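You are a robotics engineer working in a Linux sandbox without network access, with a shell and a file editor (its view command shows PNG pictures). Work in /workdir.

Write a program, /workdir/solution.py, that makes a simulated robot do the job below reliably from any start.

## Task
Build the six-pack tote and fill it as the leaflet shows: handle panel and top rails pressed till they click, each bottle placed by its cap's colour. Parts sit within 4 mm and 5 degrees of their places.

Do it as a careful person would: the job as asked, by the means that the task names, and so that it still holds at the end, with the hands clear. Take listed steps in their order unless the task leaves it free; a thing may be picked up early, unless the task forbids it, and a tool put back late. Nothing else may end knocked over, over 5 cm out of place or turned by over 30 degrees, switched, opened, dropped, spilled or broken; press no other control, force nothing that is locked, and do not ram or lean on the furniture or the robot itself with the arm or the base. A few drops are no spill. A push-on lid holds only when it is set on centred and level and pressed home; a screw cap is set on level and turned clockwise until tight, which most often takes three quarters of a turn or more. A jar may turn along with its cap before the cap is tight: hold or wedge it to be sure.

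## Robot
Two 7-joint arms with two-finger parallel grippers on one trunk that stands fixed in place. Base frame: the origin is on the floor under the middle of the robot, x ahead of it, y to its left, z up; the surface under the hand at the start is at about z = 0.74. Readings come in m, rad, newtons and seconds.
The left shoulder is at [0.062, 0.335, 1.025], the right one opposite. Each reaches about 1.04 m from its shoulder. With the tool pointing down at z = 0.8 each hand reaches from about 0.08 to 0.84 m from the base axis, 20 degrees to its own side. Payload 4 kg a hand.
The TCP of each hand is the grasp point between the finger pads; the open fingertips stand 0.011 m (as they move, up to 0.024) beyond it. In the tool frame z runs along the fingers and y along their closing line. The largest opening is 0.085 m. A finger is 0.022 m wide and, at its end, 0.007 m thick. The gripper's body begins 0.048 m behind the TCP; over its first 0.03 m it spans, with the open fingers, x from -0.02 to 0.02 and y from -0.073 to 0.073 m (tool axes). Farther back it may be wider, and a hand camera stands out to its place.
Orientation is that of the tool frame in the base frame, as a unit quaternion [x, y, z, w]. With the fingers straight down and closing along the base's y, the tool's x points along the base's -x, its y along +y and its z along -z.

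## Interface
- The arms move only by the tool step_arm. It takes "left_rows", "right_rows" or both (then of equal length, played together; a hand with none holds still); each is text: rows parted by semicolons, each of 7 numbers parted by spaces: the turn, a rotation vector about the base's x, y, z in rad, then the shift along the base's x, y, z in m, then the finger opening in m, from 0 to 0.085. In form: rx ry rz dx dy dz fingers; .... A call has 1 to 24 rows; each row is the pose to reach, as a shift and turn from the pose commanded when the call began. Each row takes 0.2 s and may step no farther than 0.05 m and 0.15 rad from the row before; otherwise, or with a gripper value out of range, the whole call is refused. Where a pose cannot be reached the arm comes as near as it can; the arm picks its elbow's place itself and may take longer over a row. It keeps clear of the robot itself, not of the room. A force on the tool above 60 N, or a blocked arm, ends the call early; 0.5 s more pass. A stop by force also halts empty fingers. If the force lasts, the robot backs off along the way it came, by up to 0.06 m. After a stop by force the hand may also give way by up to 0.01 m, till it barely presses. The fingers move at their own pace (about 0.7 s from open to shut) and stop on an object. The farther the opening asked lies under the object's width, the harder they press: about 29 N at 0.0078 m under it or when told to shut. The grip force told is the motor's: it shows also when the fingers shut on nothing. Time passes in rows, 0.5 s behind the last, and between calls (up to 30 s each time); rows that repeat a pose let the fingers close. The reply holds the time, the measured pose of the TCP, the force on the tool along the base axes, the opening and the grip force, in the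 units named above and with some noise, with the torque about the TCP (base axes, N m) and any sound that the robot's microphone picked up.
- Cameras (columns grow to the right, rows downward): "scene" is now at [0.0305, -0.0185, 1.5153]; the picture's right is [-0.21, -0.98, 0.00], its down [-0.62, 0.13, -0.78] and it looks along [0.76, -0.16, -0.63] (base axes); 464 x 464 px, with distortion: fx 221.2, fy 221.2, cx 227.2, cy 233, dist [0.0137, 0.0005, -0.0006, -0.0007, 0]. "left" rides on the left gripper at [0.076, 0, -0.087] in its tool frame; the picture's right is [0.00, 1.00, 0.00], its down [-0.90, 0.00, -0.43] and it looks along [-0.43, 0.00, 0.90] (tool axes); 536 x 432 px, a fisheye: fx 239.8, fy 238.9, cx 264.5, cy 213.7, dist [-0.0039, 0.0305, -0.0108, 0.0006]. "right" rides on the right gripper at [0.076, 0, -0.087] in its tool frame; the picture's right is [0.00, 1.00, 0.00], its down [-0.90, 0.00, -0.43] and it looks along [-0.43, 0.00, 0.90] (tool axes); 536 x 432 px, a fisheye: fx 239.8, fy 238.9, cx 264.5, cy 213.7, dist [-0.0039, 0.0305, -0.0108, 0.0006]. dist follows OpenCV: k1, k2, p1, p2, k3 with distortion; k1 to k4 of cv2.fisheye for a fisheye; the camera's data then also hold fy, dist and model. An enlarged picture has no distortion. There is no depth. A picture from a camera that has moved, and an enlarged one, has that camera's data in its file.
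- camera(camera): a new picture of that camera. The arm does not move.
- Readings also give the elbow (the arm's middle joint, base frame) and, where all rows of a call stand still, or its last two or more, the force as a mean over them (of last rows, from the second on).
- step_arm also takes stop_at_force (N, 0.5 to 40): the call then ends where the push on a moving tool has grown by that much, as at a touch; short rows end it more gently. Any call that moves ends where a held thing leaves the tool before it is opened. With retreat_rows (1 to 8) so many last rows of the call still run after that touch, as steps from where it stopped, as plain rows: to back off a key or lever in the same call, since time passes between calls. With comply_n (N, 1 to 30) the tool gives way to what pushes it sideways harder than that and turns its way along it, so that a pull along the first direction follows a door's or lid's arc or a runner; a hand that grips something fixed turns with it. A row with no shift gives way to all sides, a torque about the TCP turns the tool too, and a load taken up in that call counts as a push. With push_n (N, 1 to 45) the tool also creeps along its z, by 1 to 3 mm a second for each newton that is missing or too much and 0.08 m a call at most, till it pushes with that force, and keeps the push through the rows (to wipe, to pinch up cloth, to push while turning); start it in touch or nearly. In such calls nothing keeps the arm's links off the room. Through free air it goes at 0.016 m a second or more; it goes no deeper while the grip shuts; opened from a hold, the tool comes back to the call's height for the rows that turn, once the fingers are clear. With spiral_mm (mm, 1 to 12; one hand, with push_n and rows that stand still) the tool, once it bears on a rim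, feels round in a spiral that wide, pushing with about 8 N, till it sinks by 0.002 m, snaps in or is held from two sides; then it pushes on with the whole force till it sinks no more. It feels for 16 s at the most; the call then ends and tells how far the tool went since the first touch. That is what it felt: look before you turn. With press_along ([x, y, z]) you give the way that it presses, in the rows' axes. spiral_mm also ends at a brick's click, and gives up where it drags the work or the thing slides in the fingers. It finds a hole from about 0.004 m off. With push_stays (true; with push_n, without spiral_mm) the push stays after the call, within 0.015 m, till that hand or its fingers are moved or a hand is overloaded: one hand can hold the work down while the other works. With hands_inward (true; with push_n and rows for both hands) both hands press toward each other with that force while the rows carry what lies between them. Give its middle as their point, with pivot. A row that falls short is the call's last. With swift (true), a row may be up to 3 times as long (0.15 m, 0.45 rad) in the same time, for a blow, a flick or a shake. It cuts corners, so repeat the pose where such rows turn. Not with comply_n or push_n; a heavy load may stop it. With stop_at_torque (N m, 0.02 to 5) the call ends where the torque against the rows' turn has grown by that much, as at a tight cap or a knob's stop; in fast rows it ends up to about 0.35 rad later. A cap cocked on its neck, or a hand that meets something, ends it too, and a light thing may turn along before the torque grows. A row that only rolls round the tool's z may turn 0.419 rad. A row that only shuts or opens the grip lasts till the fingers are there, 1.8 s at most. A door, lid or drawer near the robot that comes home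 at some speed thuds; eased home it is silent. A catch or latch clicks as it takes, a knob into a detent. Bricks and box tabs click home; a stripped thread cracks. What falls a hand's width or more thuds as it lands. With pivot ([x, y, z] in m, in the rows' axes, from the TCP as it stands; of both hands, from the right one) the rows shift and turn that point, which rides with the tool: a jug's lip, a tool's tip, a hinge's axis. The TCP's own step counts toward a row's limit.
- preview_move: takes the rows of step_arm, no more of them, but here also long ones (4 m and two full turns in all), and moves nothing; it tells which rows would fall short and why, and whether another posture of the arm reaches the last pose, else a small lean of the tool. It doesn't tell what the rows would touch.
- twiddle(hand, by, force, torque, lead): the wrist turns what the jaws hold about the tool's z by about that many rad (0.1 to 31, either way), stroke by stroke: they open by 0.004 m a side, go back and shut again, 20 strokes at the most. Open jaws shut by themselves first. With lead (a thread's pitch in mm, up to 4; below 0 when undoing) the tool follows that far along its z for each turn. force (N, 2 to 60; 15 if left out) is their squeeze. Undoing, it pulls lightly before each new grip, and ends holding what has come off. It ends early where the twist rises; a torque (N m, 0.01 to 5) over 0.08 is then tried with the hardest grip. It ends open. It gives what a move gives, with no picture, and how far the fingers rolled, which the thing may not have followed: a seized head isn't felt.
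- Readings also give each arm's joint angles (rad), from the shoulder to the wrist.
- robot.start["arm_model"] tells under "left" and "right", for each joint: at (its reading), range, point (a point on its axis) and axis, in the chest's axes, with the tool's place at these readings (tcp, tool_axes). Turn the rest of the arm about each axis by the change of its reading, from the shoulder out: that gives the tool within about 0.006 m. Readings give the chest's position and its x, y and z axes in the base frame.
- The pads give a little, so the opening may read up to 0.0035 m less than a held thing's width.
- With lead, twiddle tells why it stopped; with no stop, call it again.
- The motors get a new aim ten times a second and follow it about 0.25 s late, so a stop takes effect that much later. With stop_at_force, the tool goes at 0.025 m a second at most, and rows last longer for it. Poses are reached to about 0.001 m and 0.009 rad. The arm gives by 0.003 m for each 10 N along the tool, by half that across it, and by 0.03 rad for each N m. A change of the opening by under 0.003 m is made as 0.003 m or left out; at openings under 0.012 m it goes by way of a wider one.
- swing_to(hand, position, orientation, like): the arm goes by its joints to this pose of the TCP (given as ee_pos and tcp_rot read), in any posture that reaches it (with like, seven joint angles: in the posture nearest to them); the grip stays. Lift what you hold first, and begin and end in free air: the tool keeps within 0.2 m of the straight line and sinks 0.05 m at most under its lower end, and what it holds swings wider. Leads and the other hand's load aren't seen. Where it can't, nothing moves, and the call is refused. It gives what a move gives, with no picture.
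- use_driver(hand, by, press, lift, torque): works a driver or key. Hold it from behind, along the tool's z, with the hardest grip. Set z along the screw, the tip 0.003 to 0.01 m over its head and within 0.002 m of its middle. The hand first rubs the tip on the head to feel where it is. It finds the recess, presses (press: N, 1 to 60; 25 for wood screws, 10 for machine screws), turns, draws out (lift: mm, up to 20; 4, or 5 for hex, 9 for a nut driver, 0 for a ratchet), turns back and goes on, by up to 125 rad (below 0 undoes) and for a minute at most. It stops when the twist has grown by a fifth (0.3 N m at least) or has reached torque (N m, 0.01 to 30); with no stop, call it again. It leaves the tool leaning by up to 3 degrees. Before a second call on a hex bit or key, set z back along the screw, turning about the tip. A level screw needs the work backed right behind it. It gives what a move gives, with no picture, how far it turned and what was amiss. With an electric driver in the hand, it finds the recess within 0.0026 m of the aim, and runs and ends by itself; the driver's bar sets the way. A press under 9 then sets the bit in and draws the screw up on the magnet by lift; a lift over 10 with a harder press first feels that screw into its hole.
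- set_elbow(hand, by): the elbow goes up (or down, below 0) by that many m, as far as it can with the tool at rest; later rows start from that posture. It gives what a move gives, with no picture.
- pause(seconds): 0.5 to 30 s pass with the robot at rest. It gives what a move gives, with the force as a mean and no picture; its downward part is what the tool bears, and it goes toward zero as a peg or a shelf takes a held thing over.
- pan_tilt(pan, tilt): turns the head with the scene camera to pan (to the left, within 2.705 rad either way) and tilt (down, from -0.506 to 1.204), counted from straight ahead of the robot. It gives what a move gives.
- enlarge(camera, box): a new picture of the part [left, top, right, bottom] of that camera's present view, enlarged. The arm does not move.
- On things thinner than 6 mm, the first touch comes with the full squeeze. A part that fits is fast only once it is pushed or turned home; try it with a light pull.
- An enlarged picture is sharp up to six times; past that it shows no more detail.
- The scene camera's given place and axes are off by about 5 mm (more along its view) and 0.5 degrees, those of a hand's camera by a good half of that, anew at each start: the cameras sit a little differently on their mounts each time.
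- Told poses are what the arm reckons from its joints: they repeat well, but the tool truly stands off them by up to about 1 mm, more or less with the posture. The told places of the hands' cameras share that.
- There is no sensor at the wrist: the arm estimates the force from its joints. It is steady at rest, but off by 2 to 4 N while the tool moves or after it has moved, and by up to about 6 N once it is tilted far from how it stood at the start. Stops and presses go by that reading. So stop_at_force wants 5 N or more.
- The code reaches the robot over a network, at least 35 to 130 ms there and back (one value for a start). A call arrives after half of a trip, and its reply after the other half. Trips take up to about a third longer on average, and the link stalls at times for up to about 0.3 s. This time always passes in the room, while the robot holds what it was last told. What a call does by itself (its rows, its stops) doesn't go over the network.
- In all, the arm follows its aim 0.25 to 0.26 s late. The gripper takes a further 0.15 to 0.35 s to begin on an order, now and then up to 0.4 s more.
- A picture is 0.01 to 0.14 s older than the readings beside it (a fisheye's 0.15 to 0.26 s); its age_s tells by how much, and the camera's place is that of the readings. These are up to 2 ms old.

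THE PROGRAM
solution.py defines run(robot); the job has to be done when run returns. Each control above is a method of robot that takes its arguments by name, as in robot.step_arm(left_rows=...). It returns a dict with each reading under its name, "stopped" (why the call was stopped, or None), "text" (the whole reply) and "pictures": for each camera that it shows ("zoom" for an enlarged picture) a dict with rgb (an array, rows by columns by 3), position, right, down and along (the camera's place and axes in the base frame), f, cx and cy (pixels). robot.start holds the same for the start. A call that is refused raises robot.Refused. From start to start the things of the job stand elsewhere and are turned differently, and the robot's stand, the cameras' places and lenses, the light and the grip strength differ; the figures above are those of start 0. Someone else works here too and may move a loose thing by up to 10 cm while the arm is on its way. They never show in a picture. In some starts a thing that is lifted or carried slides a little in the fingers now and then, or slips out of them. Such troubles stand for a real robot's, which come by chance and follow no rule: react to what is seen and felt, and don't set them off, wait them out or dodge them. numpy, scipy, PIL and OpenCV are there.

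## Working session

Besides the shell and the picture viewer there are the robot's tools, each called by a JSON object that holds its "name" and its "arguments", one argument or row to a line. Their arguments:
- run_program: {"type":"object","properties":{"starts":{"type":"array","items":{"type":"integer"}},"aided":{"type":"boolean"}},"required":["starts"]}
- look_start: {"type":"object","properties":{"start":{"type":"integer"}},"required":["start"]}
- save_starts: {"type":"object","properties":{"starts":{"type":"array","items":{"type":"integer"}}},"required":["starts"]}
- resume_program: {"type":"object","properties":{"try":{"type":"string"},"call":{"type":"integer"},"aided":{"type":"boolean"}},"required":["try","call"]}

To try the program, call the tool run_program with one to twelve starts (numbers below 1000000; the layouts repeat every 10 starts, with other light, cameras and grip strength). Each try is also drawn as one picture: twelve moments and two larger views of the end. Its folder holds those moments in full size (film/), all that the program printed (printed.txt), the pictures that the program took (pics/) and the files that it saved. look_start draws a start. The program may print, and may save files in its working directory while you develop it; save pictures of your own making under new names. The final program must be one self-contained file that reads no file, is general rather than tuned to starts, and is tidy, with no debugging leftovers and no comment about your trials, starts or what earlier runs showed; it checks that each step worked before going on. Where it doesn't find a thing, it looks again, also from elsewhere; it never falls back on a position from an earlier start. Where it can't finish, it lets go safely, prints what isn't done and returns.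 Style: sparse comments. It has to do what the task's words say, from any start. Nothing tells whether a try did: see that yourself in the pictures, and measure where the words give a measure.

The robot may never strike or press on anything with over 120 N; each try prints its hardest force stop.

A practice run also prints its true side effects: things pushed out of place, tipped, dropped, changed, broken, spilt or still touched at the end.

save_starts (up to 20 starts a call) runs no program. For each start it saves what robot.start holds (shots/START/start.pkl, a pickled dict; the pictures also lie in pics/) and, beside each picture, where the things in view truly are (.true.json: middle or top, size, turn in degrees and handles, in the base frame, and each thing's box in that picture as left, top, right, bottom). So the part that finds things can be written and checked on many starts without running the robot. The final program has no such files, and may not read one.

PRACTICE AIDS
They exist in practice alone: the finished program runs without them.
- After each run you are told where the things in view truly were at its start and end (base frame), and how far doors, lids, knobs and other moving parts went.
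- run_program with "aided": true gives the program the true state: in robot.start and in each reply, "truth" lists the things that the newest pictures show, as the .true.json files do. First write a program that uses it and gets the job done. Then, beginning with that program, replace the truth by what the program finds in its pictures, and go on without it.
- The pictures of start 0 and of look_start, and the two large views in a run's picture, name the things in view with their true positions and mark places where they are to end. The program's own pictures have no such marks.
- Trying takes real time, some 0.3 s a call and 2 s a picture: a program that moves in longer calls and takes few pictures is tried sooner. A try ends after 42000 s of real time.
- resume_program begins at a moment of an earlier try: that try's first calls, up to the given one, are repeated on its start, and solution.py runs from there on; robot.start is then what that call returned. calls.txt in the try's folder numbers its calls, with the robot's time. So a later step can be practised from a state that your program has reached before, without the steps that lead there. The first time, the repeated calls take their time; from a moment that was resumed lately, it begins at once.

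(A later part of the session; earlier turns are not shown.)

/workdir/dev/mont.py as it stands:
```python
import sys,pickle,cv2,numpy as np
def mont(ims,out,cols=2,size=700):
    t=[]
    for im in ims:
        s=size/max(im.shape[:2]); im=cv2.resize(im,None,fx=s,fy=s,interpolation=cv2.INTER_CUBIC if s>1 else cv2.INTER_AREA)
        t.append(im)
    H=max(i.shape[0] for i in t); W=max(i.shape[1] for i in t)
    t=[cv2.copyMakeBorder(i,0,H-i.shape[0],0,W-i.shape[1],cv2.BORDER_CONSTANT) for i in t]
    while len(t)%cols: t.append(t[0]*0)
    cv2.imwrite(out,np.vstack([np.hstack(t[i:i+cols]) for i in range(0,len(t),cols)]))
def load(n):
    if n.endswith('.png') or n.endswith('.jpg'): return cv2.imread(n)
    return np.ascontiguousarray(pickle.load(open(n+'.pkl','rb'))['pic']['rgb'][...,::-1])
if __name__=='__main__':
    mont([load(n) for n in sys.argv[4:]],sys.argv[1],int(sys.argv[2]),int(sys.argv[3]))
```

{"name": "run_program", "arguments": {
  "starts": [200,201,202,203,204,205,206,207,208,209]
}}

```text
start 200: the program ran to its end; ended at 1327 s after 561 calls; force stops 0; side effects: none; picture: runs/056_start200/film.png
truly, at the start (base frame, m): tote floor middle [0.705, -0.185, 0.748], turned -93.0 degrees; end panel middle [0.626, 0.095, 0.806], turned -79.0 degrees; cross divider middle [0.641, 0.02, 0.787], turned 11.0 degrees; end panel middle [0.618, 0.132, 0.806], turned -79.0 degrees; cross divider middle [0.633, 0.057, 0.787], turned 11.0 degrees; plain slat middle [0.75, -0.377, 0.762], turned 5.0 degrees; plain slat middle [0.753, -0.411, 0.762], turned 5.0 degrees; name slat middle [0.756, -0.445, 0.762], turned 5.0 degrees; name slat middle [0.759, -0.479, 0.762], turned 5.0 degrees; plain slat middle [0.762, -0.513,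 0.762], turned 5.0 degrees; plain slat middle [0.765, -0.547, 0.762], turned 5.0 degrees; yellow-capped bottle middle [0.605, 0.323, 0.853], turned -170.0 degrees; red-capped bottle middle [0.695, 0.334, 0.853], turned -82.0 degrees; blue-capped bottle middle [0.883, 0.147, 0.853], turned 87.0 degrees; yellow-capped bottle middle [0.715, -0.686, 0.853], turned -84.0 degrees; red-capped bottle middle [0.828, -0.679, 0.853], turned 117.0 degrees
truly, at the end (base frame, m): tote floor middle [0.705, -0.185, 0.748], turned -93.0 degrees; end panel middle [0.626, 0.095, 0.806], turned -79.0 degrees; cross divider middle [0.641, 0.02, 0.787], turned 11.0 degrees; end panel middle [0.618, 0.132, 0.806], turned -79.0 degrees; cross divider middle [0.633, 0.057, 0.787], turned 11.0 degrees; plain slat middle [0.75, -0.377, 0.762], turned 5.0 degrees; plain slat middle [0.753, -0.411, 0.762], turned 5.0 degrees; name slat middle [0.756, -0.445, 0.762], turned 5.0 degrees; name slat middle [0.759, -0.479, 0.762], turned 5.0 degrees; plain slat middle [0.762, -0.513, 0.762], turned 5.0 degrees; plain slat middle [0.765, -0.547, 0.762], turned 5.0 degrees; yellow-capped bottle middle [0.605, 0.323, 0.853], turned -170.0 degrees; red-capped bottle middle [0.695, 0.334, 0.853], turned -82.0 degrees; blue-capped bottle middle [0.883, 0.147, 0.853], turned 87.0 degrees; yellow-capped bottle middle [0.715, -0.686, 0.853], turned -84.0 degrees; red-capped bottle middle [0.828, -0.679, 0.853], turned 117.0 degrees
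Stopped, as the hand cameras do not find the floor. Not in place: all parts

start 201: the program ran to its end; ended at 1954 s after 1203 calls; force stops 0; side effects: none; picture: runs/056_start201/film.png
truly, at the start (base frame, m): tote floor middle [0.719, -0.164, 0.748], turned -85.0 degrees; end panel middle [0.69, 0.112, 0.806], turned -78.0 degrees; cross divider middle [0.705, 0.038, 0.787], turned 12.0 degrees; end panel middle [0.682, 0.149, 0.806], turned -78.0 degrees; cross divider middle [0.697, 0.075, 0.787], turned 12.0 degrees; plain slat middle [0.622, -0.354, 0.762], turned 20.0 degrees; plain slat middle [0.634, -0.386, 0.762], turned 20.0 degrees; name slat middle [0.646, -0.418, 0.762], turned 20.0 degrees; name slat middle [0.657, -0.45, 0.762], turned 20.0 degrees; plain slat middle [0.669, -0.482, 0.762], turned 20.0 degrees; plain slat middle [0.681, -0.514, 0.762], turned 20.0 degrees; yellow-capped bottle middle [0.569, 0.32, 0.853], turned -101.0 degrees; red-capped bottle middle [0.689, 0.312, 0.853], turned -66.0 degrees; blue-capped bottle middle [0.895, 0.358, 0.853], turned 170.0 degrees; yellow-capped bottle middle [0.664, -0.604, 0.853], turned 84.0 degrees; red-capped bottle middle [0.862, -0.667, 0.853], turned 110.0 degrees
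truly, at the end (base frame, m): tote floor middle [0.624, -0.152, 0.748], turned -84.0 degrees; end panel middle [0.613, -0.044, 0.804], turned 96.0 degrees; cross divider middle [0.628, -0.187, 0.785], turned 6.0 degrees; end panel middle [0.635, -0.26, 0.804], turned -84.0 degrees; cross divider middle [0.62, -0.117, 0.785], turned 6.0 degrees; plain slat middle [0.553, -0.159, 0.772], turned 96.0 degrees; name slat middle [0.553, -0.159, 0.804], turned 96.0 degrees; plain slat middle [0.695, -0.145, 0.835], turned 96.0 degrees; plain slat middle [0.553, -0.159, 0.835], turned 96.0 degrees; yellow-capped bottle middle [0.581, -0.086, 0.869], turned -80.0 degrees; red-capped bottle middle [0.661, -0.149, 0.869], turned -120.0 degrees; blue-capped bottle middle [0.596, -0.224, 0.869], turned 146.0 degrees; yellow-capped bottle middle [0.653, -0.08, 0.869], turned -180.0 degrees; red-capped bottle middle [0.588, -0.156, 0.869], turned 131.0 degrees; blue-capped bottle middle [0.667, -0.217, 0.869], turned 121.0 degrees; handle panel middle [0.624, -0.152, 0.853], turned -84.0 degrees
The tote is built and filled.

start 202: the program ran to its end; ended at 1927 s after 1182 calls; force stops 0; side effects: none; picture: runs/056_start202/film.png
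truly, at the start (base frame, m): tote floor middle [0.709, -0.131, 0.748], turned -96.0 degrees; end panel middle [0.661, 0.135, 0.806], turned -91.0 degrees; cross divider middle [0.659, 0.059, 0.787], turned -1.0 degrees; end panel middle [0.662, 0.173, 0.806], turned -91.0 degrees; cross divider middle [0.66, 0.097, 0.787], turned -1.0 degrees; plain slat middle [0.664, -0.353, 0.762], turned 27.0 degrees; plain slat middle [0.679, -0.384, 0.762], turned 27.0 degrees; name slat middle [0.694, -0.414, 0.762], turned 27.0 degrees; name slat middle [0.71, -0.444, 0.762], turned 27.0 degrees; plain slat middle [0.725, -0.475, 0.762], turned 27.0 degrees; plain slat middle [0.74, -0.505, 0.762], turned 27.0 degrees; yellow-capped bottle middle [0.6, 0.298, 0.853], turned -28.0 degrees; red-capped bottle middle [0.761, 0.382, 0.853], turned -63.0 degrees; blue-capped bottle middle [0.921, 0.286, 0.853], turned -67.0 degrees; yellow-capped bottle middle [0.74, -0.607, 0.853], turned 91.0 degrees; red-capped bottle middle [0.942, -0.589, 0.853], turned 135.0 degrees
truly, at the end (base frame, m): tote floor middle [0.622, -0.12, 0.748], turned -96.0 degrees; end panel middle [0.633, -0.013, 0.804], turned 84.0 degrees; cross divider middle [0.625, -0.085, 0.785], turned -6.0 degrees; end panel middle [0.61, -0.227, 0.804], turned -96.0 degrees; cross divider middle [0.618, -0.155, 0.785], turned -6.0 degrees; plain slat middle [0.551, -0.112, 0.772], turned 84.0 degrees; name slat middle [0.551, -0.112, 0.804], turned 84.0 degrees; plain slat middle [0.692, -0.127, 0.835], turned 84.0 degrees; plain slat middle [0.551, -0.113, 0.835], turned 84.0 degrees; yellow-capped bottle middle [0.594, -0.048, 0.869], turned -34.0 degrees; red-capped bottle middle [0.657, -0.124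, 0.869], turned -54.0 degrees; blue-capped bottle middle [0.577, -0.185, 0.869], turned -73.0 degrees; yellow-capped bottle middle [0.665, -0.055, 0.869], turned 159.0 degrees; red-capped bottle middle [0.586, -0.118, 0.869], turned 159.0 degrees; blue-capped bottle middle [0.652, -0.193, 0.869], turned -120.0 degrees; handle panel middle [0.622, -0.12, 0.853], turned -96.0 degrees
The tote is built and filled.

start 203: the program ran to its end; ended at 1901 s after 1100 calls; force stops 0; side effects: none; picture: runs/056_start203/film.png
truly, at the start (base frame, m): tote floor middle [0.72, -0.15, 0.748], turned -90.0 degrees; end panel middle [0.656, 0.132, 0.806], turned -102.0 degrees; cross divider middle [0.641, 0.058, 0.787], turned -12.0 degrees; end panel middle [0.664, 0.17, 0.806], turned -102.0 degrees; cross divider middle [0.648, 0.095, 0.787], turned -12.0 degrees; plain slat middle [0.736, -0.332, 0.762], turned 17.0 degrees; plain slat middle [0.747, -0.365, 0.762], turned 17.0 degrees; name slat middle [0.757, -0.397, 0.762], turned 17.0 degrees; name slat middle [0.767, -0.429, 0.762], turned 17.0 degrees; plain slat middle [0.777, -0.462, 0.762], turned 17.0 degrees; plain slat middle [0.787, -0.494, 0.762], turned 17.0 degrees; yellow-capped bottle middle [0.615, 0.392, 0.853], turned -91.0 degrees; red-capped bottle middle [0.695, 0.297, 0.853], turned -102.0 degrees; blue-capped bottle middle [0.864, 0.395, 0.853], turned 6.0 degrees; yellow-capped bottle middle [0.663, -0.592, 0.853], turned 15.0 degrees; red-capped bottle middle [0.862, -0.641, 0.853], turned -166.0 degrees
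truly, at the end (base frame, m): tote floor middle [0.626, -0.146, 0.748], turned -90.0 degrees; end panel middle [0.626, -0.037, 0.804], turned 90.0 degrees; cross divider middle [0.625, -0.18, 0.785], turned 0.0 degrees; end panel middle [0.626, -0.254, 0.804], turned -90.0 degrees; cross divider middle [0.625, -0.11, 0.785], turned 0.0 degrees; plain slat middle [0.554, -0.145, 0.772], turned 90.0 degrees; name slat middle [0.696, -0.145, 0.804], turned 90.0 degrees; name slat middle [0.554, -0.145, 0.804], turned 90.0 degrees; plain slat middle [0.696, -0.145, 0.835], turned 90.0 degrees; plain slat middle [0.554, -0.146, 0.835], turned 90.0 degrees; yellow-capped bottle middle [0.59, -0.076, 0.869], turned -76.0 degrees; red-capped bottle middle [0.661, -0.145, 0.869], turned -73.0 degrees; blue-capped bottle middle [0.59, -0.214, 0.869], turned -25.0 degrees; yellow-capped bottle middle [0.663, -0.076, 0.869], turned 105.0 degrees; red-capped bottle middle [0.59, -0.147, 0.869], turned -122.0 degrees; blue-capped bottle middle [0.662, -0.216, 0.869], turned -115.0 degrees
The tote is built and filled.

start 204: the program ran to its end; ended at 1909 s after 1153 calls; force stops 0; side effects: none; picture: runs/056_start204/film.png
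truly, at the start (base frame, m): tote floor middle [0.74, -0.194, 0.748], turned -94.0 degrees; end panel middle [0.619, 0.063, 0.806], turned -92.0 degrees; cross divider middle [0.617, -0.013, 0.787], turned -2.0 degrees; end panel middle [0.62, 0.101, 0.806], turned -92.0 degrees; cross divider middle [0.618, 0.025, 0.787], turned -2.0 degrees; plain slat middle [0.692, -0.356, 0.762], turned 2.0 degrees; plain slat middle [0.693, -0.39, 0.762], turned 2.0 degrees; name slat middle [0.694, -0.424, 0.762], turned 2.0 degrees; name slat middle [0.695, -0.458, 0.762], turned 2.0 degrees; plain slat middle [0.696, -0.492, 0.762], turned 2.0 degrees; plain slat middle [0.697, -0.526, 0.762], turned 2.0 degrees; yellow-capped bottle middle [0.595, 0.276, 0.853], turned -117.0 degrees; red-capped bottle middle [0.689, 0.307, 0.853], turned -100.0 degrees; blue-capped bottle middle [0.804, 0.237, 0.853], turned 63.0 degrees; yellow-capped bottle middle [0.621, -0.591, 0.853], turned -89.0 degrees; red-capped bottle middle [0.904, -0.666, 0.853], turned 40.0 degrees
truly, at the end (base frame, m): tote floor middle [0.59, -0.178, 0.748], turned -95.0 degrees; end panel middle [0.599, -0.07, 0.804], turned 85.0 degrees; cross divider middle [0.593, -0.143, 0.785], turned -5.0 degrees; end panel middle [0.581, -0.286, 0.804], turned -95.0 degrees; cross divider middle [0.587, -0.212, 0.785], turned -5.0 degrees; plain slat middle [0.519, -0.171, 0.772], turned 85.0 degrees; name slat middle [0.519, -0.171, 0.804], turned 85.0 degrees; plain slat middle [0.661, -0.184, 0.835], turned 85.0 degrees; plain slat middle [0.519, -0.172, 0.835], turned 85.0 degrees; yellow-capped bottle middle [0.558, -0.105, 0.869], turned -167.0 degrees; red-capped bottle middle [0.626, -0.18,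 0.869], turned -76.0 degrees; blue-capped bottle middle [0.547, -0.243, 0.869], turned 43.0 degrees; yellow-capped bottle middle [0.633, -0.11, 0.869], turned 9.0 degrees; red-capped bottle middle [0.555, -0.175, 0.869], turned 65.0 degrees; blue-capped bottle middle [0.62, -0.249, 0.869], turned 35.0 degrees; handle panel middle [0.59, -0.178, 0.853], turned -95.0 degrees
The tote is built and filled.

start 205: the program ran to its end; ended at 1935 s after 1175 calls; force stops 0; side effects: none; picture: runs/056_start205/film.png
truly, at the start (base frame, m): tote floor middle [0.712, -0.169, 0.748], turned -91.0 degrees; end panel middle [0.714, 0.12, 0.806], turned -87.0 degrees; cross divider middle [0.718, 0.045, 0.787], turned 3.0 degrees; end panel middle [0.711, 0.158, 0.806], turned -87.0 degrees; cross divider middle [0.716, 0.083, 0.787], turned 3.0 degrees; plain slat middle [0.668, -0.367, 0.762], turned 16.0 degrees; plain slat middle [0.677, -0.399, 0.762], turned 16.0 degrees; name slat middle [0.686, -0.432, 0.762], turned 16.0 degrees; name slat middle [0.695, -0.465, 0.762], turned 16.0 degrees; plain slat middle [0.704, -0.498, 0.762], turned 16.0 degrees; plain slat middle [0.714, -0.53, 0.762], turned 16.0 degrees; yellow-capped bottle middle [0.568, 0.308, 0.853], turned 148.0 degrees; red-capped bottle middle [0.752, 0.312, 0.853], turned 154.0 degrees; blue-capped bottle middle [0.902, 0.304, 0.853], turned -15.0 degrees; yellow-capped bottle middle [0.707, -0.638, 0.853], turned -70.0 degrees; red-capped bottle middle [0.89, -0.6, 0.853], turned -133.0 degrees
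truly, at the end (base frame, m): tote floor middle [0.617, -0.136, 0.748], turned -90.0 degrees; end panel middle [0.618, -0.028, 0.804], turned 90.0 degrees; cross divider middle [0.617, -0.101, 0.785], turned 0.0 degrees; end panel middle [0.615, -0.244, 0.804], turned -90.0 degrees; cross divider middle [0.616, -0.171, 0.785], turned -1.0 degrees; plain slat middle [0.545, -0.135, 0.772], turned 89.0 degrees; name slat middle [0.688, -0.137, 0.804], turned 90.0 degrees; name slat middle [0.545, -0.135, 0.804], turned 89.0 degrees; plain slat middle [0.688, -0.136, 0.835], turned 90.0 degrees; plain slat middle [0.545, -0.135, 0.835], turned 89.0 degrees; yellow-capped bottle middle [0.581, -0.065, 0.869], turned 102.0 degrees; red-capped bottle middle [0.652, -0.136, 0.869], turned -177.0 degrees; blue-capped bottle middle [0.58, -0.206, 0.869], turned 29.0 degrees; yellow-capped bottle middle [0.653, -0.067, 0.869], turned 19.0 degrees; red-capped bottle middle [0.582, -0.135, 0.869], turned -134.0 degrees; blue-capped bottle middle [0.652, -0.206, 0.869], turned -33.0 degrees
The tote is built and filled.

start 206: the program ran to its end; ended at 1964 s after 1169 calls; force stops 0; side effects: none; picture: runs/056_start206/film.png
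truly, at the start (base frame, m): tote floor middle [0.733, -0.151, 0.748], turned -90.0 degrees; end panel middle [0.72, 0.088, 0.806], turned -93.0 degrees; cross divider middle [0.716, 0.012, 0.787], turned -3.0 degrees; end panel middle [0.722, 0.126, 0.806], turned -93.0 degrees; cross divider middle [0.718, 0.05, 0.787], turned -3.0 degrees; plain slat middle [0.723, -0.31, 0.762], turned 1.0 degrees; plain slat middle [0.723, -0.344, 0.762], turned 1.0 degrees; name slat middle [0.724, -0.378, 0.762], turned 1.0 degrees; name slat middle [0.724, -0.412, 0.762], turned 1.0 degrees; plain slat middle [0.724, -0.446, 0.762], turned 1.0 degrees; plain slat middle [0.725, -0.48, 0.762], turned 1.0 degrees; yellow-capped bottle middle [0.602, 0.361, 0.853], turned -152.0 degrees; red-capped bottle middle [0.713, 0.268, 0.853], turned 153.0 degrees; blue-capped bottle middle [0.949, 0.232, 0.853], turned -177.0 degrees; yellow-capped bottle middle [0.685, -0.607, 0.853], turned -58.0 degrees; red-capped bottle middle [0.89, -0.555, 0.853], turned 22.0 degrees
truly, at the end (base frame, m): tote floor middle [0.618, -0.15, 0.748], turned -90.0 degrees; end panel middle [0.617, -0.042, 0.804], turned 90.0 degrees; cross divider middle [0.618, -0.184, 0.785], turned 0.0 degrees; end panel middle [0.618, -0.257, 0.804], turned -90.0 degrees; cross divider middle [0.617, -0.114, 0.785], turned 0.0 degrees; plain slat middle [0.546, -0.15, 0.772], turned 90.0 degrees; name slat middle [0.688, -0.149, 0.804], turned 90.0 degrees; name slat middle [0.546, -0.149, 0.804], turned 90.0 degrees; plain slat middle [0.688, -0.149, 0.835], turned 90.0 degrees; plain slat middle [0.546, -0.15, 0.835], turned 90.0 degrees; yellow-capped bottle middle [0.583, -0.08, 0.869], turned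 -137.0 degrees; red-capped bottle middle [0.653, -0.149, 0.869], turned -177.0 degrees; blue-capped bottle middle [0.581, -0.218, 0.869], turned -177.0 degrees; yellow-capped bottle middle [0.653, -0.08, 0.869], turned 32.0 degrees; red-capped bottle middle [0.581, -0.149, 0.869], turned 67.0 degrees; blue-capped bottle middle [0.655, -0.219, 0.869], turned -134.0 degrees
The tote is built and filled.

start 207: the program ran to its end; ended at 2014 s after 1226 calls; force stops 0; side effects: none; picture: runs/056_start207/film.png
truly, at the start (base frame, m): tote floor middle [0.747, -0.148, 0.748], turned -95.0 degrees; end panel middle [0.674, 0.111, 0.806], turned -75.0 degrees; cross divider middle [0.693, 0.037, 0.787], turned 15.0 degrees; end panel middle [0.664, 0.148, 0.806], turned -75.0 degrees; cross divider middle [0.683, 0.074, 0.787], turned 15.0 degrees; plain slat middle [0.794, -0.349, 0.762], turned -21.0 degrees; plain slat middle [0.782, -0.381, 0.762], turned -21.0 degrees; name slat middle [0.77, -0.413, 0.762], turned -21.0 degrees; name slat middle [0.758, -0.445, 0.762], turned -21.0 degrees; plain slat middle [0.746, -0.477, 0.762], turned -21.0 degrees; plain slat middle [0.733, -0.508, 0.762], turned -21.0 degrees; yellow-capped bottle middle [0.614, 0.316, 0.853], turned 98.0 degrees; red-capped bottle middle [0.7, 0.289, 0.853], turned -102.0 degrees; blue-capped bottle middle [0.909, 0.249, 0.853], turned -120.0 degrees; yellow-capped bottle middle [0.708, -0.612, 0.853], turned -80.0 degrees; red-capped bottle middle [0.938, -0.55, 0.853], turned -44.0 degrees
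truly, at the end (base frame, m): tote floor middle [0.624, -0.153, 0.748], turned -96.0 degrees; end panel middle [0.634, -0.045, 0.804], turned 84.0 degrees; cross divider middle [0.62, -0.188, 0.785], turned -6.0 degrees; end panel middle [0.613, -0.261, 0.804], turned -96.0 degrees; cross divider middle [0.627, -0.118, 0.785], turned -6.0 degrees; plain slat middle [0.553, -0.146, 0.835], turned 84.0 degrees; plain slat middle [0.694, -0.16, 0.835], turned 84.0 degrees; name slat middle [0.553, -0.145, 0.804], turned 84.0 degrees; plain slat middle [0.553, -0.145, 0.772], turned 84.0 degrees; yellow-capped bottle middle [0.595, -0.08, 0.869], turned 92.0 degrees; red-capped bottle middle [0.659, -0.158, 0.869], turned -78.0 degrees; blue-capped bottle middle [0.581, -0.217, 0.869], turned -81.0 degrees; yellow-capped bottle middle [0.665, -0.087, 0.869], turned 5.0 degrees; red-capped bottle middle [0.588, -0.151, 0.869], turned -34.0 degrees; blue-capped bottle middle [0.653, -0.226, 0.869], turned -70.0 degrees; handle panel middle [0.624, -0.153, 0.853], turned -96.0 degrees
The tote is built and filled.

start 208: the program ran to its end; ended at 2333 s after 1287 calls; force stops 0; side effects: none; picture: runs/056_start208/film.png
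truly, at the start (base frame, m): tote floor middle [0.732, -0.17, 0.748], turned -89.0 degrees; end panel middle [0.675, 0.102, 0.806], turned -102.0 degrees; cross divider middle [0.659, 0.028, 0.787], turned -12.0 degrees; end panel middle [0.683, 0.14, 0.806], turned -102.0 degrees; cross divider middle [0.667, 0.065, 0.787], turned -12.0 degrees; plain slat middle [0.655, -0.351, 0.762], turned -5.0 degrees; plain slat middle [0.652, -0.385, 0.762], turned -5.0 degrees; name slat middle [0.649, -0.419, 0.762], turned -5.0 degrees; name slat middle [0.646, -0.453, 0.762], turned -5.0 degrees; plain slat middle [0.643, -0.487, 0.762], turned -5.0 degrees; plain slat middle [0.64, -0.521, 0.762], turned -5.0 degrees; yellow-capped bottle middle [0.568, 0.401, 0.853], turned -113.0 degrees; red-capped bottle middle [0.629, 0.301, 0.853], turned -9.0 degrees; blue-capped bottle middle [0.844, 0.285, 0.853], turned 76.0 degrees; yellow-capped bottle middle [0.707, -0.618, 0.853], turned -85.0 degrees; red-capped bottle middle [0.851, -0.599, 0.853], turned -65.0 degrees
truly, at the end (base frame, m): tote floor middle [0.612, -0.151, 0.748], turned -89.0 degrees; end panel middle [0.609, -0.043, 0.804], turned 91.0 degrees; cross divider middle [0.612, -0.186, 0.785], turned 1.0 degrees; end panel middle [0.614, -0.259, 0.804], turned -89.0 degrees; cross divider middle [0.611, -0.116, 0.785], turned 1.0 degrees; plain slat middle [0.54, -0.153, 0.772], turned 91.0 degrees; name slat middle [0.54, -0.152, 0.804], turned 91.0 degrees; plain slat middle [0.683, -0.15, 0.835], turned 91.0 degrees; plain slat middle [0.54, -0.152, 0.835], turned 91.0 degrees; yellow-capped bottle middle [0.575, -0.082, 0.869], turned -172.0 degrees; red-capped bottle middle [0.574, -0.15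, 0.869], turned 23.0 degrees; blue-capped bottle middle [0.578, -0.22, 0.869], turned 108.0 degrees; yellow-capped bottle middle [0.646, -0.08, 0.869], turned 6.0 degrees; red-capped bottle middle [0.646, -0.151, 0.869], turned -49.0 degrees; blue-capped bottle middle [0.65, -0.221, 0.869], turned 106.0 degrees; handle panel middle [0.612, -0.151, 0.853], turned -89.0 degrees
The tote is built and filled.

start 209: the program ran to its end; ended at 1836 s after 1113 calls; force stops 0; side effects: none; picture: runs/056_start209/film.png
truly, at the start (base frame, m): tote floor middle [0.696, -0.142, 0.748], turned 89.0 degrees; end panel middle [0.675, 0.142, 0.806], turned -93.0 degrees; cross divider middle [0.671, 0.066, 0.787], turned -3.0 degrees; end panel middle [0.677, 0.179, 0.806], turned -93.0 degrees; cross divider middle [0.673, 0.104, 0.787], turned -3.0 degrees; plain slat middle [0.676, -0.328, 0.762], turned 4.0 degrees; plain slat middle [0.679, -0.362, 0.762], turned 4.0 degrees; name slat middle [0.681, -0.396, 0.762], turned 4.0 degrees; name slat middle [0.684, -0.43, 0.762], turned 4.0 degrees; plain slat middle [0.687, -0.464, 0.762], turned 4.0 degrees; plain slat middle [0.689, -0.498, 0.762], turned 4.0 degrees; yellow-capped bottle middle [0.591, 0.328, 0.853], turned -100.0 degrees; red-capped bottle middle [0.717, 0.331, 0.853], turned -103.0 degrees; blue-capped bottle middle [0.909, 0.335, 0.853], turned -165.0 degrees; yellow-capped bottle middle [0.697, -0.641, 0.853], turned 49.0 degrees; red-capped bottle middle [0.9, -0.706, 0.853], turned 59.0 degrees
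truly, at the end (base frame, m): tote floor middle [0.617, -0.101, 0.748], turned 90.0 degrees; end panel middle [0.618, 0.007, 0.804], turned 89.0 degrees; cross divider middle [0.617, -0.066, 0.785], turned -1.0 degrees; end panel middle [0.616, -0.209, 0.804], turned -90.0 degrees; cross divider middle [0.617, -0.136, 0.785], turned -1.0 degrees; plain slat middle [0.546, -0.1, 0.772], turned 89.0 degrees; name slat middle [0.688, -0.101, 0.804], turned 90.0 degrees; name slat middle [0.546, -0.1, 0.804], turned 89.0 degrees; plain slat middle [0.688, -0.102, 0.835], turned 90.0 degrees; plain slat middle [0.546, -0.1, 0.835], turned 89.0 degrees; yellow-capped bottle middle [0.582, -0.031, 0.869], turned -100.0 degrees; red-capped bottle middle [0.653, -0.102, 0.869], turned -103.0 degrees; blue-capped bottle middle [0.58, -0.169, 0.869], turned -121.0 degrees; yellow-capped bottle middle [0.654, -0.032, 0.869], turned 139.0 degrees; red-capped bottle middle [0.581, -0.102, 0.869], turned 88.0 degrees; blue-capped bottle middle [0.654, -0.171, 0.869], turned 159.0 degrees
The tote is built and filled.
```

```bash
cd /workdir; cp solution.py dev/final_v35_tested.py; sed -n 1,250p src/g_bench.py; ls runs/056_start200/pics | grep png | head -30 | tr '\n' ' '
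```

```text
# ---------------------------------------------------------------- knowing where things are

ON_TABLE = spread(5, 5, 0.5, 0.1, 0.1, 3)
IN_RACK = spread(3, 0.7, 0.4, 0.6, 0.2, 0.4)
ANYHOW = spread(5, 5, 5, 4, 4, 4)
CAMERA_DOUBT = spread(0.6, 0.6, 0.8, 0.12, 0.12, 0.12)


def merit(body):
    """How well a fit explains the pictures."""
    return body.seen * (body.support - 0.45)


def lengthwise(T):
    """Guesses along a part, as its long edges match also where it is off that way."""
    return [T @ pose((x * MM, 0, 0)) for x in (0, -8, 8, -16, 16, -24, 24)]


class Bench:
    def __init__(self, robot):
        self.robot = robot
        self.arms = {name: Arm(robot, name) for name in HANDS}
        self.eyes = Eyes(robot, self.arms)
        self.things, self.lost, self.height = [], [], 0.74
        self.rng = np.random.default_rng(0)

    def family(self, thing):
        root = thing.base or thing
        return [root] + [t for t in self.things if t.base is root]

    def around(self, *but):
        """The table and everything on it or held over it, but for these things."""
        return pieces_of(t for t in self.things if t not in but) + [(self.table, flat(0, 0, self.height - 5 * MM))]

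    def other(self, arm):
        return next(a for a in self.arms.values() if a is not arm)

    def margins(self, points):
        """How far inside the table's rim some points lie."""
        return np.array([cv2.pointPolygonTest(self.rim, (float(p[0]), float(p[1])), True) for p in points])

    def on_table(self, points, margin):
        return self.margins(points) > margin

    def travel(self, arm, goal, speed=0.04):
        def peril(T):
            """A load falls the worse the higher it is, and the nearer the table's edge."""
            corners = apply(T @ arm.hold, arm.load.shape.box)
            height = max(corners[:, 2].min() - self.height, 0.035)
            return math.sqrt(height - 0.028) * (1 + 10 * math.exp(-self.margins([corners.mean(0), T[:3, 3]]).min() / (0.02 + 0.3 * height)))

        other = self.other(arm)
        if arm.swivel(goal) and not arm.load and not arm.swivel(arm.aim):
            self.park(other)
            self.park(arm)
            arm.swing(pose((*goal[:2, 3], self.height + 0.34), goal[:3, :3]), OUTWARD)
        stops = route(arm, goal, self.around(arm.load) + other.pieces(), peril)
        if not stops and not other.resting:
            self.travel(other, other.rest)
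            stops = route(arm, goal, self.around(arm.load) + other.pieces(), peril)
        if not stops:
            raise Trouble(f"the {arm.name} arm has no free way")
        for stop in stops:
            stopped = arm.move(stop, speed=speed)
            if not stopped and not arm.arrived:
                note("missed", arm.name, apart(arm.T, stop), stop, arm.q)
                stopped = arm.send([stop] * 3)
            if stopped or not arm.arrived:
                arm.aim = arm.T
                raise Trouble(f"the {arm.name} arm did not arrive: {stopped}")
            arm.raise_elbow()

    def park(self, arm):
        if not arm.resting:
            try:
                self.travel(arm, arm.rest)
            except Trouble:
                self.withdraw(arm)
        if arm.wound:
            arm.swing(arm.rest)

    def withdraw(self, arm):
        """Lifts a hand that has no straight way back well over everything, and swings it to rest."""
        arm.move(shifted(arm.aim, 0.03 * UP), speed=0.01, stop_at_force=10)
        for _ in range(8):
            if arm.T[2, 3] < self.height + 0.36:
                arm.move(shifted(arm.aim, (-0.01 * (arm.T[0, 3] > 0.6), 0, 0.05)), speed=0.02, stop_at_force=10)
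        arm.swing(arm.rest)

    def park_free(self):
        for arm in self.arms.values():
            if not arm.load:
                self.park(arm)

    def peer(self, arm, point, heading, lean, distance):
        """Points a hand's camera at a place, from as near to this direction as the arm has room for."""
        T = backed(pose(point, pointing(heading, lean)), distance)
        while arm.posture(T)[0] > LONGEST - 0.02:
            T = shifted(T, -0.01 * unit((arm.wrist(T) - arm.shoulder) * (1, 1, 0)))
        while gap(hand_at(T, WIDE), self.around(), 0.04) < 0.035:
            T = shifted(T, (-0.005, 0, 0.01))
        self.travel(arm, T)

    def vantage(self, arm, aims, marks, eyes, keep_free=()):
        """Brings a hand's camera to where it adds most to what other eyes see of some groups of points; tells whether it got there.

        Each aim is a target, with the hand's lean and its distance from there.
        """
        other = self.other(arm).pieces()
        things, options = pieces_of(self.things) + other, []
        seen = [[~hidden(eye, points, things, -0.7 * MM) for eye in eyes] for points in marks]
        for (target, lean, distance), heading in product(aims, range(0, 360, 20)):
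            T = pose(target, pointing(heading, lean)) @ pose((-0.03, 0, -distance))
            if arm.slack(T) > 0.02 and not arm.swivel(T):
                camera, mark = T @ self.eyes.riding[arm.name], -abs(arm.twist(T)) / 40
                for points, known in zip(marks, seen):
                    sight = unit(points - camera[:3, 3])
                    fresh = np.where(known, [np.linalg.norm(np.cross(sight, unit(points - eye)), axis=1) for eye in eyes], 1.3).min(0)
                    shown = ~hidden(camera[:3, 3], points, things + hand_at(T, arm.width)[:1], -0.7 * MM) & (sight @ camera[:3, 2] > 0.7)
                    mark += np.sqrt(np.sum(shown * fresh / np.linalg.norm(points - camera[:3, 3], axis=1)))
                options.append((mark, T))
        options.sort(key=lambda option: -option[0])
        for T in islice((T for _, T in options if gap(arm.pieces(T), self.around() + other + list(keep_free), 0.035) > 0.03), 8):
            if route(arm, T, self.around() + other):
                note("watch", T)
                try:
                    self.travel(arm, T)
                    return True
                except Trouble:
                    self.park(arm)
        return False

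    def find_table(self):
        view = self.eyes.look("scene")
        places = grid(np.array([0.8, 0]), 0.96, 0.012)
        points = np.c_[places, np.full(len(places), self.height)][np.abs(places[:, 0] - 0.8) < 0.5]
        self.eyes.balance(view, points)
        pixels = view.project(points)
        rgb = view.colours(pixels)
        blue = (view.likeness(rgb, "table") > 0.5) & (rgb[:, 0] < 230) & view.inside(pixels)
        mask = cv2.morphologyEx(blue.reshape(-1, 161).astype(np.uint8), cv2.MORPH_OPEN, np.ones((3, 3)))
        count, labels, stats, _ = cv2.connectedComponentsWithStats(cv2.dilate(mask, np.ones((5, 5))))
        if count < 2:
            raise Trouble("the table is not in view")
        self.outline(points[(labels * mask).ravel() == 1 + stats[1:, cv2.CC_STAT_AREA].argmax()])
        self.top = points[self.on_table(points, 0.01)]

    def outline(self, points):
        """Lays the table's rim round points of its top; the slab itself reaches a little farther."""
        middle, size, angle = cv2.minAreaRect(points[:, :2].astype(np.float32))
        self.rim, slab = (cv2.boxPoints((middle, np.add(size, more), angle)) for more in (0, 0.012))
        self.table = Shape("table").solid([(*corner / MM, z) for corner in slab for z in (-40, 0)])

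    def overview(self):
        corners = apply(flat(0, 0, self.height), self.table.hull)
        return self.eyes.look("scene", np.vstack([corners, corners + 0.15 * UP]))

    def seek(self, things, view, places, others):
        """Searches a view for things that move as one; tells how well they match."""
        body = Body(LEAFLET_FOOT, things[0].T) if things[0].pieces is LEAFLET else together(things)
        rack = len(things) > 1 and things[0] is not self.floor
        period = 1 if things[0].round else 360 if rack else 84 if body.pieces is LEAFLET_FOOT else 180
        yaws = yaw_of(body.T) + np.arange(-period / 2, period / 2, 6) + (period == 1) / 2
        match = search(body, view, places, yaws, others)
        put(things, body.T)
        return match

    def measure(self, things, views, doubt=ON_TABLE, reach=(6, 2, 1.2)):
        """Fits things that move as one; tells what share of their edges is found."""
        def fitted(T, view_doubt=None):
            body = Body(together(things).pieces, T, doubt * (1, 1, 1, 1, 1, 0.001) if things[0].round else doubt)
            return fit(views, [body], self.around(*things), reach, view_doubt if len(views) > 1 else None)[0]

        body = fitted(things[0].T, CAMERA_DOUBT)
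        if body.support < 0.85 and things[0].kind and not things[0].round and not things[0].fallen:
            other = max(map(fitted, lengthwise(things[0].T)), key=merit)
            if other.support > body.support + 0.1 and merit(other) > merit(body):
                note("LENGTHWISE", things[0].name, body.support, other.support, offset(things[0].T, other.T) / spread(1, 1, 1, 1, 1, 1))
                body = fitted(other.T, CAMERA_DOUBT)
        if body.support > 0.4:
            put(things, body.T)
        return body.support * (body.seen > 15)

    def locate(self, thing):
        """Finds a thing afresh with the scene camera, near where it last was."""
        things = self.family(thing)
        corners = together(things).corners()
        view = self.eyes.look("scene", corners, 0.04)
        before = things[0].T
        best = self.measure(things, [view], reach=(12, 4, 1.5)), things[0].T
        if best[0] < 0.75:
            places = grid(before[:3, 3], 0.132, 0.012)
            view = self.eyes.look("scene", corners, 0.14)
            if self.seek(things, view, places[self.on_table(places, 0)], self.around(*things)[:-1]) > 0.3:
                support = self.measure(things, [self.eyes.look("scene", together(things).corners(), 0.02)])
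                best = max(best, (support, things[0].T), key=lambda pair: pair[0])
        if best[0] < 0.8:
            note("located", things[0].name, best[0], best[1])
        put(things, best[1] if best[0] > 0.55 else before)
        return best[0] > 0.55

    def viewpoints(self):
        """Views of the table: from the head, then from each free hand."""
        yield self.overview()
        x, y, z = self.top.mean(0)
        for arm in self.arms.values():
            for aside, heading in ((0.4, 0), (0.1, -30)) if not arm.load else ():
                self.travel(arm, pose((x - 0.18, y + aside * arm.side, z + 0.4), pointing(heading * arm.side, 45)))
                yield self.eyes.look(arm.name)
            self.park_free()

    def hunt(self, things):
        """Searches the whole table for things that move as one."""
        before = things[0].T
        for view in self.viewpoints():
            if self.seek(things, view, self.taken(view), self.around(*things)[:-1]) > 0.3:
                if self.measure(things, [self.eyes.look(view.camera, together(things).corners(), 0.03)], reach=(12, 4, 1.5)) > 0.6:
                    note("hunted", things[0].name, view.camera, things[0].T)
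                    return True
        put(things, before)
        return False

    def taken(self, view):
        """The places on the table where a view shows something else than its top."""
        pixels = view.project(self.top)
        return self.top[(view.likeness(view.colours(pixels), "table") < 0.5) & view.inside(pixels), :2]

    def find(self, thing):
        self.park_free()
        if not (self.locate(thing) or self.hunt(self.family(thing))):
            raise Trouble(f"the {thing.name} is not to be seen")

    def match(self, thing, views, guesses, least=25):
        """Fits a part from several guesses of its pose and takes the best; tells what share of its edges is found."""
        def best_of(poses):
            bodies = [Body(thing.placed(inv(middle)), T, ANYHOW * (1, 1, 1, 1, 1, 0.001 if thing.round else 1)) for T in poses]
            marks = [merit(fit(views, [body], self.around(thing), (10, 3, 1.2))[0]) for body in bodies]
            note("marks", np.sort(np.round(marks))[::-1][:5], np.argmax(marks))
            return next(body for body, mark in zip(bodies, marks) if mark >= max(marks) - 0.04 * abs(max(marks)))

        middle = pose(thing.shape.ball[0])
        best = best_of([T @ middle for T in guesses])
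        if best.support < 0.85 and not thing.round:
            best = best_of(lengthwise(best.T))
        note("match", thing.name, best.support, best.seen, best.T)
        if best.support > 0.55 and best.seen > least:
            thing.T = best.T @ inv(middle)
            return best.support
        return 0

000_left.png 000_right.png 000_scene.png 007_scene.png 009_scene.png 010_zoom.png 011_zoom.png 017_left.png 021_left.png 024_left.png 032_right.png 041_right.png 043_right.png 052_scene.png 054_scene.png 055_zoom.png 056_zoom.png 062_left.png 066_left.png 068_left.png 077_right.png 085_right.png 087_right.png 095_scene.png 097_scene.png 098_zoom.png 099_zoom.png 104_left.png 108_left.png 111_left.png 
```

```bash
cd /workdir; sed -n 250,450p src/g_bench.py; cat src/e_eyes.py; python3 dev/mont.py /tmp/m.png 4 330 runs/056_start200/pics/{007_scene,009_scene,010_zoom,011_zoom,017_left,021_left,024_left,032_right,041_right,043_right,055_zoom,056_zoom}.png
```

```text
    def settle(self, thing, views):
        """Takes a part that is found nearly flat on a level top to lie exactly on it."""
        T = levelled(thing.T, thing.shape.ball[0])
        points = apply(T, (thing.shape.skin[0] - thing.shape.ball[0]) * (0.9, 0, 0.85) + thing.shape.ball[0])
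        depths = Relief(self.around(thing), self.height).rise(points[:, None]) + thing.shape.hull[:, 1].max()
        if abs(thing.T[2, 1]) > 0.998 and abs(depths.max()) < 4 * MM and np.median(depths) > depths.max() - MM and not thing.round:
            thing.T = raised(T, depths.max())
            self.measure([thing], views, spread(2, 0.2, 2, 0.1, 1, 0.1), (2, 1.2))

    def read_name(self, slat, views):
        """Turns the pose of a name slat over if its lettering, whose small letters lie below the middle, is upside down."""
        upright = 0
        for view in views:
            eye = apply(inv(slat.T), view.T[:3, 3])
            rows = apply(slat.T, np.array([[(x, 3 * np.sign(eye[1]), 16 + side * z) for x in range(-60, 61, 2) for z in (4.5, 6)]
                                           for side in (-1, 1)]) * MM)
            shown = np.all([view.inside(view.project(row)) & ~hidden(view.T[:3, 3], row, self.around(slat) + view.blockers, MM)
                            for row in rows], 0)
            low, high = (view.colours(view.project(rows))[..., 0] * shown).sum(1) + 300
            upright += (low - high) / (low + high) * max(abs(unit(eye)[1]) - 0.3, 0)
        note("lettering", upright)
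        if upright < -0.03:
            slat.T = tilted(slat.T, slat.shape.ball[0], 180)

    def lose(self, thing):
        thing.base = thing.seat = thing.bound = None
        thing.fallen, thing.fitted = True, False
        self.things.remove(thing)
        self.lost.append(thing)

    def track(self, thing):
        """Finds how a part has come to rest after a fall."""
        shape, known, overview, fell_at = thing.shape, self.around(), self.overview(), thing.T
        relief, views = Relief(known, self.height), []
        likely = [thing.origin] + landings(shape, fell_at, relief)
        for trace, least in ((thing.trace, 4e-4), (thing.trace, 4e-4), (thing.trace, np.inf), ((), 4e-4)):
            clues = [Clues(overview, shape.colour, known, *trace)] + [Clues(view, shape.colour, known) for view in views]
            guess = rummage(shape, clues, relief, self.rng, likely)[:1]
            spot = apply(guess[0] if guess and coverage(shape, clues, guess) > least else fell_at, shape.ball[0])
            spot[2] = min(spot[2], self.height + 0.06)
            box = spot + np.array(list(product((-0.13, 0.13), (-0.13, 0.13), (-0.03, 0.06))))
            fresh = [self.eyes.look("scene", box)]
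            marks = [relief.ground(grid(spot, 0.12, 0.016))] + [apply(T, shape.wires[::3]) for T in likely[:2]]
            for arm in self.arms.values():
                with suppress(Trouble):
                    if not (views and self.vantage(arm, product([(*spot[:2], self.height + 0.06)], (5, 20, 35, 48), (0.24, 0.3)),
                                                   marks, [view.T[:3, 3] for view in views + fresh])):
                        self.peer(arm, spot, -45 * arm.side, 22, 0.22)
                    fresh.append(self.eyes.look(arm.name, box))
                self.park(arm)
            clues += [Clues(view, shape.colour, known) for view in fresh]
            views += fresh
            guesses = [T @ flip for T in rummage(shape, clues, relief, self.rng, likely) for flip in shape.unlike]
            support = self.match(thing, views, likely + guesses, 80)
            if support > 0.8 or support > 0.65 and coverage(shape, clues, [thing.T]) > 8e-4:
                self.match(thing, views, [thing.T @ flip for flip in shape.unlike])
                self.settle(thing, views)
                note("TRACKED", thing.name, thing.T, coverage(shape, clues, [thing.T]) * 1e4)
                thing.T = max((thing.T @ flip for flip in shape.flips[0]), key=lambda T: T[2, 2])
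                if thing.kind is NAMED:
                    self.read_name(thing, views)
                if (thing.kind is TOP_RAIL or thing.round) and thing.T[2, 2] > 0.995 and thing.T[2, 3] < self.height + 4 * MM:
                    thing.T, thing.fallen = flat(*thing.T[:2, 3], self.height, yaw_of(thing.T)), False
                self.lost.remove(thing)
                return self.things.append(thing)
            thing.T = fell_at
        raise Trouble(f"the {thing.name} is not to be seen")

    def review(self):
        """Looks whether the things still stand where they did, and finds those that do not."""
        self.park_free()
        if self.lost:
            self.locate(self.floor)
            tote = self.family(self.floor)
            view = self.eyes.look("scene", together(tote).corners())
            locked = any(thing.kind is HANDLE_PANEL and thing.fitted for thing in tote)
            for thing in () if locked else tote[1:]:
                body = Body(thing.pieces, thing.T, spread(1.5, 1.5, 1, 1, 1, 1))
                fit([view], [body], self.around(thing), (4, 1.5), spacing=4)
                note("still", thing.name, body.support, body.seen)
                if body.support < 0.3 and body.seen > 60:
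                    self.lose(thing)
        view, littered = self.overview(), any(thing.fallen for thing in self.things + self.lost)
        for thing in self.at_rest():
            if not thing.base:
                things = self.family(thing)
                body = together(things, ON_TABLE * 0.3)
                fit([view], [body], self.around(*things), (2,), spacing=3)
                if body.support < 0.72 and body.seen > 25:
                    # A rail that is not seen may lie under a fallen part.
                    if not self.locate(thing) and body.support < 0.4 and (thing.round or thing.kind and not littered):
                        self.lose(thing)
                    if thing in self.lost or apart(thing.origin, thing.T)[0] > 5:
                        note("MOVED", thing.name, thing in self.lost, body.support, thing.origin, thing.T)
        for thing in self.lost[:]:
            self.track(thing)
        for thing in self.at_rest():
            thing.origin, thing.trace = thing.T, (view, thing.placed())

    def at_rest(self):
        return [t for t in self.things if not t.fallen and all(t is not arm.load for arm in self.arms.values())]

    def read_cap(self, bottle):
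        rim = apply(bottle.T, [about(2, a) @ (r * MM, 0, z * MM) for a in np.arange(16) * np.pi / 8 for r, z in ((9, 228), (14, 226))])
        view = self.eyes.look("scene", rim)
        r, g, b = np.log(view.colours(view.project(rim)) / view.white + 4).mean(0)
        hues = {"yellow": (r + g) / 2 - b, "red": 1.3 * (r - g), "blue": b - r}
        bottle.kind = BOTTLES[max(hues, key=hues.get)]
        if bottle.name != bottle.kind.name or sorted(hues.values())[1] > 0.7 * max(hues.values()):
            note("CAP", bottle.name, hues)
        bottle.name, bottle.pieces = bottle.kind.name, bottle_pieces(bottle.shape.colour)

    def survey(self):
        self.things = []
        for arm in self.arms.values():
            arm.send([shifted(arm.aim, s * ((0.42, 0.3 * arm.side, 1.15) - arm.aim[:3, 3])) for s in np.linspace(0, 1, 15)[1:]])
            arm.swing(arm.rest)
        self.find_table()
        x, y, z = self.top.mean(0) - self.eyes.place("scene")[:3, 3]
        self.robot.pan_tilt(pan=np.arctan2(y, x), tilt=np.arctan2(-z, np.hypot(x, y)))
        self.find_table()

        def rack(name, shape, kinds, pitch, foot):
            base = Thing(name, shape, level)
            return [base] + [part(kind, level @ flat(0, (i - (len(kinds) - 1) / 2) * pitch, foot, 0), base)
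                             for i, kind in enumerate(kinds)]

        level = flat(*self.top.mean(0))
        self.floor = Thing("floor", FLOOR, shifted(level, FLOOR_HEIGHT * MM * UP))
        self.leaflet = Thing("leaflet", LEAFLET, level)
        groups = [rack("panel rack", PANEL_RACK, [CROSS_DIVIDER] * 2 + [END_PANEL] * 2 + [HANDLE_PANEL], 0.038, 0.018),
                  rack("slat rack", SLAT_RACK, [PLAIN] * 2 + [NAMED] * 2 + [PLAIN] * 2, 0.034, 0.006), [self.floor], [self.leaflet]]
        groups += [[part(kind, level)] for kind in 2 * list(BOTTLES.values()) + 2 * [TOP_RAIL]]
        view = self.overview()
        for things in groups:
            if self.seek(things, view, self.taken(view), pieces_of(self.things)) < 0.3 and not self.hunt(things):
                raise Trouble(f"a {things[0].name} is not to be seen")
            self.things += things
        for things in groups:
            if things[0] is not self.leaflet and self.measure(things, [view], reach=(12, 4, 1.5)) < 0.65 and not self.hunt(things):
                raise Trouble(f"a {things[0].name} is not to be seen")
        self.floor.T = self.floor.T @ flat(0, 0, 0, wrap(yaw_of(self.floor.T), 180) - yaw_of(self.floor.T))
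        self.calibrate()
        for thing, *_ in groups:
            self.find(thing)
            if thing.round:
                self.read_cap(thing)

    def calibrate(self):
        """Looks at the floor from several sides to learn how the cameras sit on their mounts."""
        sightings = []

        def sight(view):
            self.eyes.balance(view, self.top)
            body = Body(FLOOR, self.floor.T, spread(10, 10, 8, 1, 1, 2))
            fit([view], [body], self.around(self.floor), (20, 6, 2, 1.2))
            if body.support > 0.6 and body.seen > 40:
                sightings.append((view, body))

        sight(self.eyes.look("scene", self.floor.corners(), 0.03))
        seen_from = self.eyes.place("scene")
        for arm in self.arms.values():
            for heading, lean, height in ((20 * arm.side - 20, 45, 0.14), (-95 * arm.side, 25, 0.17), (-20 * arm.side, 10, 0.17)):
                self.peer(arm, self.floor.T[:3, 3], heading, lean, height)
                sight(self.eyes.look(arm.name))
            self.park(arm)
        if any(sum(view.camera == name for view, _ in sightings) < 2 for name in HANDS):
            raise Trouble("the hand cameras do not find the floor")
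        T = self.eyes.calibrate(sightings, self.floor.T)
        self.height = T[2, 3] - FLOOR_HEIGHT * MM
        change = self.eyes.place("scene") @ inv(seen_from)
        for thing in self.things:
            if not thing.base:
                to = change @ thing.T
                put(self.family(thing), flat(*to[:2, 3], self.height, yaw_of(to)))
        self.outline(apply(change, np.c_[self.rim, np.full(4, self.height)]))
        self.floor.T = flat(*T[:3, 3], yaw_of(T))
        note("calibrated", self.floor.T, *[np.r_[m[:3] / MM, m[3:] / DEG] for m in self.eyes.mount.values()])

    def read_leaflet(self):
        """The cap colours of the plan from above, far row first, each row from the left."""
        for _ in range(3):
            spots = apply(self.leaflet.T @ LEANING, [(x * MM, 0, z * MM) for z in (61.6, 30.2) for x in (-97.5, -125.7, -154)])
            view = self.eyes.look("scene", spots, 0.04)
            maps = np.dstack([cv2.GaussianBlur(view.likeness(view.image, c), (0, 0), 2) for c in CAPS])
            shifts = grid(np.zeros(2), 30, 2)
            marks = view.colours(view.project(spots) + shifts[:, None], maps)
            marks = marks[marks.max(2).sum(1).argmax()]
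            colours = [CAPS[i] for i in marks.argmax(1)]
            note("leaflet", colours, marks.max(1))
            if marks.max(1).min() > 0.3 and sorted(colours) == sorted(2 * CAPS):
                return colours
            self.locate(self.leaflet)
        raise Trouble("the leaflet cannot be read")


# ---------------------------------------------------------------- cameras

class Eyes:
    def __init__(self, robot, arms):
        self.robot, self.arms = robot, arms
        self.lens = {name: View(picture, name) for name, picture in robot.start["pictures"].items()}
        self.riding = {name: inv(arm.T) @ self.lens[name].told for name, arm in arms.items()}
        self.mount = {name: np.zeros(6) for name in self.lens}
        self.white = {name: np.ones(3) for name in self.lens}

    def place(self, camera):
        told = self.arms[camera].T @ self.riding[camera] if camera in self.arms else self.lens[camera].told
        return nudged(told, self.mount[camera])

    def look(self, camera, points=None, margin=0.01):
        """A new picture, enlarged round the points if there are any."""
        lens, box = self.lens[camera], None
        if points is not None:
            local = apply(inv(self.place(camera)), points)
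            pixels = lens.pixels(local)
            pixels = pixels[lens.inside(pixels, -20)]
            if len(pixels) > 1:
                rim = margin * lens.f[0] / np.median(np.linalg.norm(local, axis=1))
                size = np.clip(((np.ptp(pixels, axis=0) + 2 * rim) / lens.size).max(), 1 / 6, 1) * lens.size
                corner = np.clip((pixels.min(0) + pixels.max(0) - size) / 2, 0, lens.size - size)
                if camera == "scene" or size[0] < 0.62 * lens.size[0]:
                    box = [int(x) for x in (*corner, *(corner + size))]
        if box:
            picture = self.robot.enlarge(camera=camera, box=box)["pictures"]["zoom"]
        else:
            picture = self.robot.camera(camera=camera)["pictures"][camera]
            self.lens[camera] = View(picture, camera)
        blockers = [piece for name, arm in self.arms.items() for piece in arm.pieces()
                    if name != camera or piece[0] is not CAMERA]
        return View(picture, camera, self.mount[camera], self.white[camera], blockers)

    def balance(self, view, points):
        """Evens out a camera's brightness and colour cast by the table top under these points."""
        pixels = view.project(points)
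        rgb = view.colours(pixels[view.inside(pixels)])
        rgb = rgb[(rgb[:, 2] > 1.05 * rgb[:, 0]) & (rgb[:, 2] > 40)]
        if len(rgb) > 30:
            gain = np.median(rgb, 0) / (96, 118, 127)
            view.white = self.white[view.camera] = gain.mean() * np.clip(gain / gain.mean(), 0.85, 1.15)

    def calibrate(self, sightings, T):
        """Finds how the cameras sit, and the pose of a body near T, from fits of it in single views."""
        cameras = sorted({view.camera for view, _ in sightings})
        doubt = np.concatenate([spread(30, 30, 0.6, 0.05, 0.05, 5)] + [
            spread(5, 5, 9, 0.6, 0.6, 0.6) if c == "scene" else spread(2, 2, 5, 0.3, 0.3, 0.3) for c in cameras])

        def misses(x):
            nudges = (x * doubt).reshape(-1, 6)
            return np.concatenate([x] + [
                offset(nudged(T, nudges[0]), nudged(view.told, nudges[1 + cameras.index(view.camera)]) @ inv(view.T) @ body.T)
                / np.hypot(body.error, spread(0.4, 0.4, 0.4, 0.1, 0.1, 0.1)) for view, body in sightings])

        nudges = (least_squares(misses, np.zeros(len(doubt)), loss="soft_l1", f_scale=2).x * doubt).reshape(-1, 6)
        self.mount.update(zip(cameras, nudges[1:]))
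        return nudged(T, nudges[0])
```

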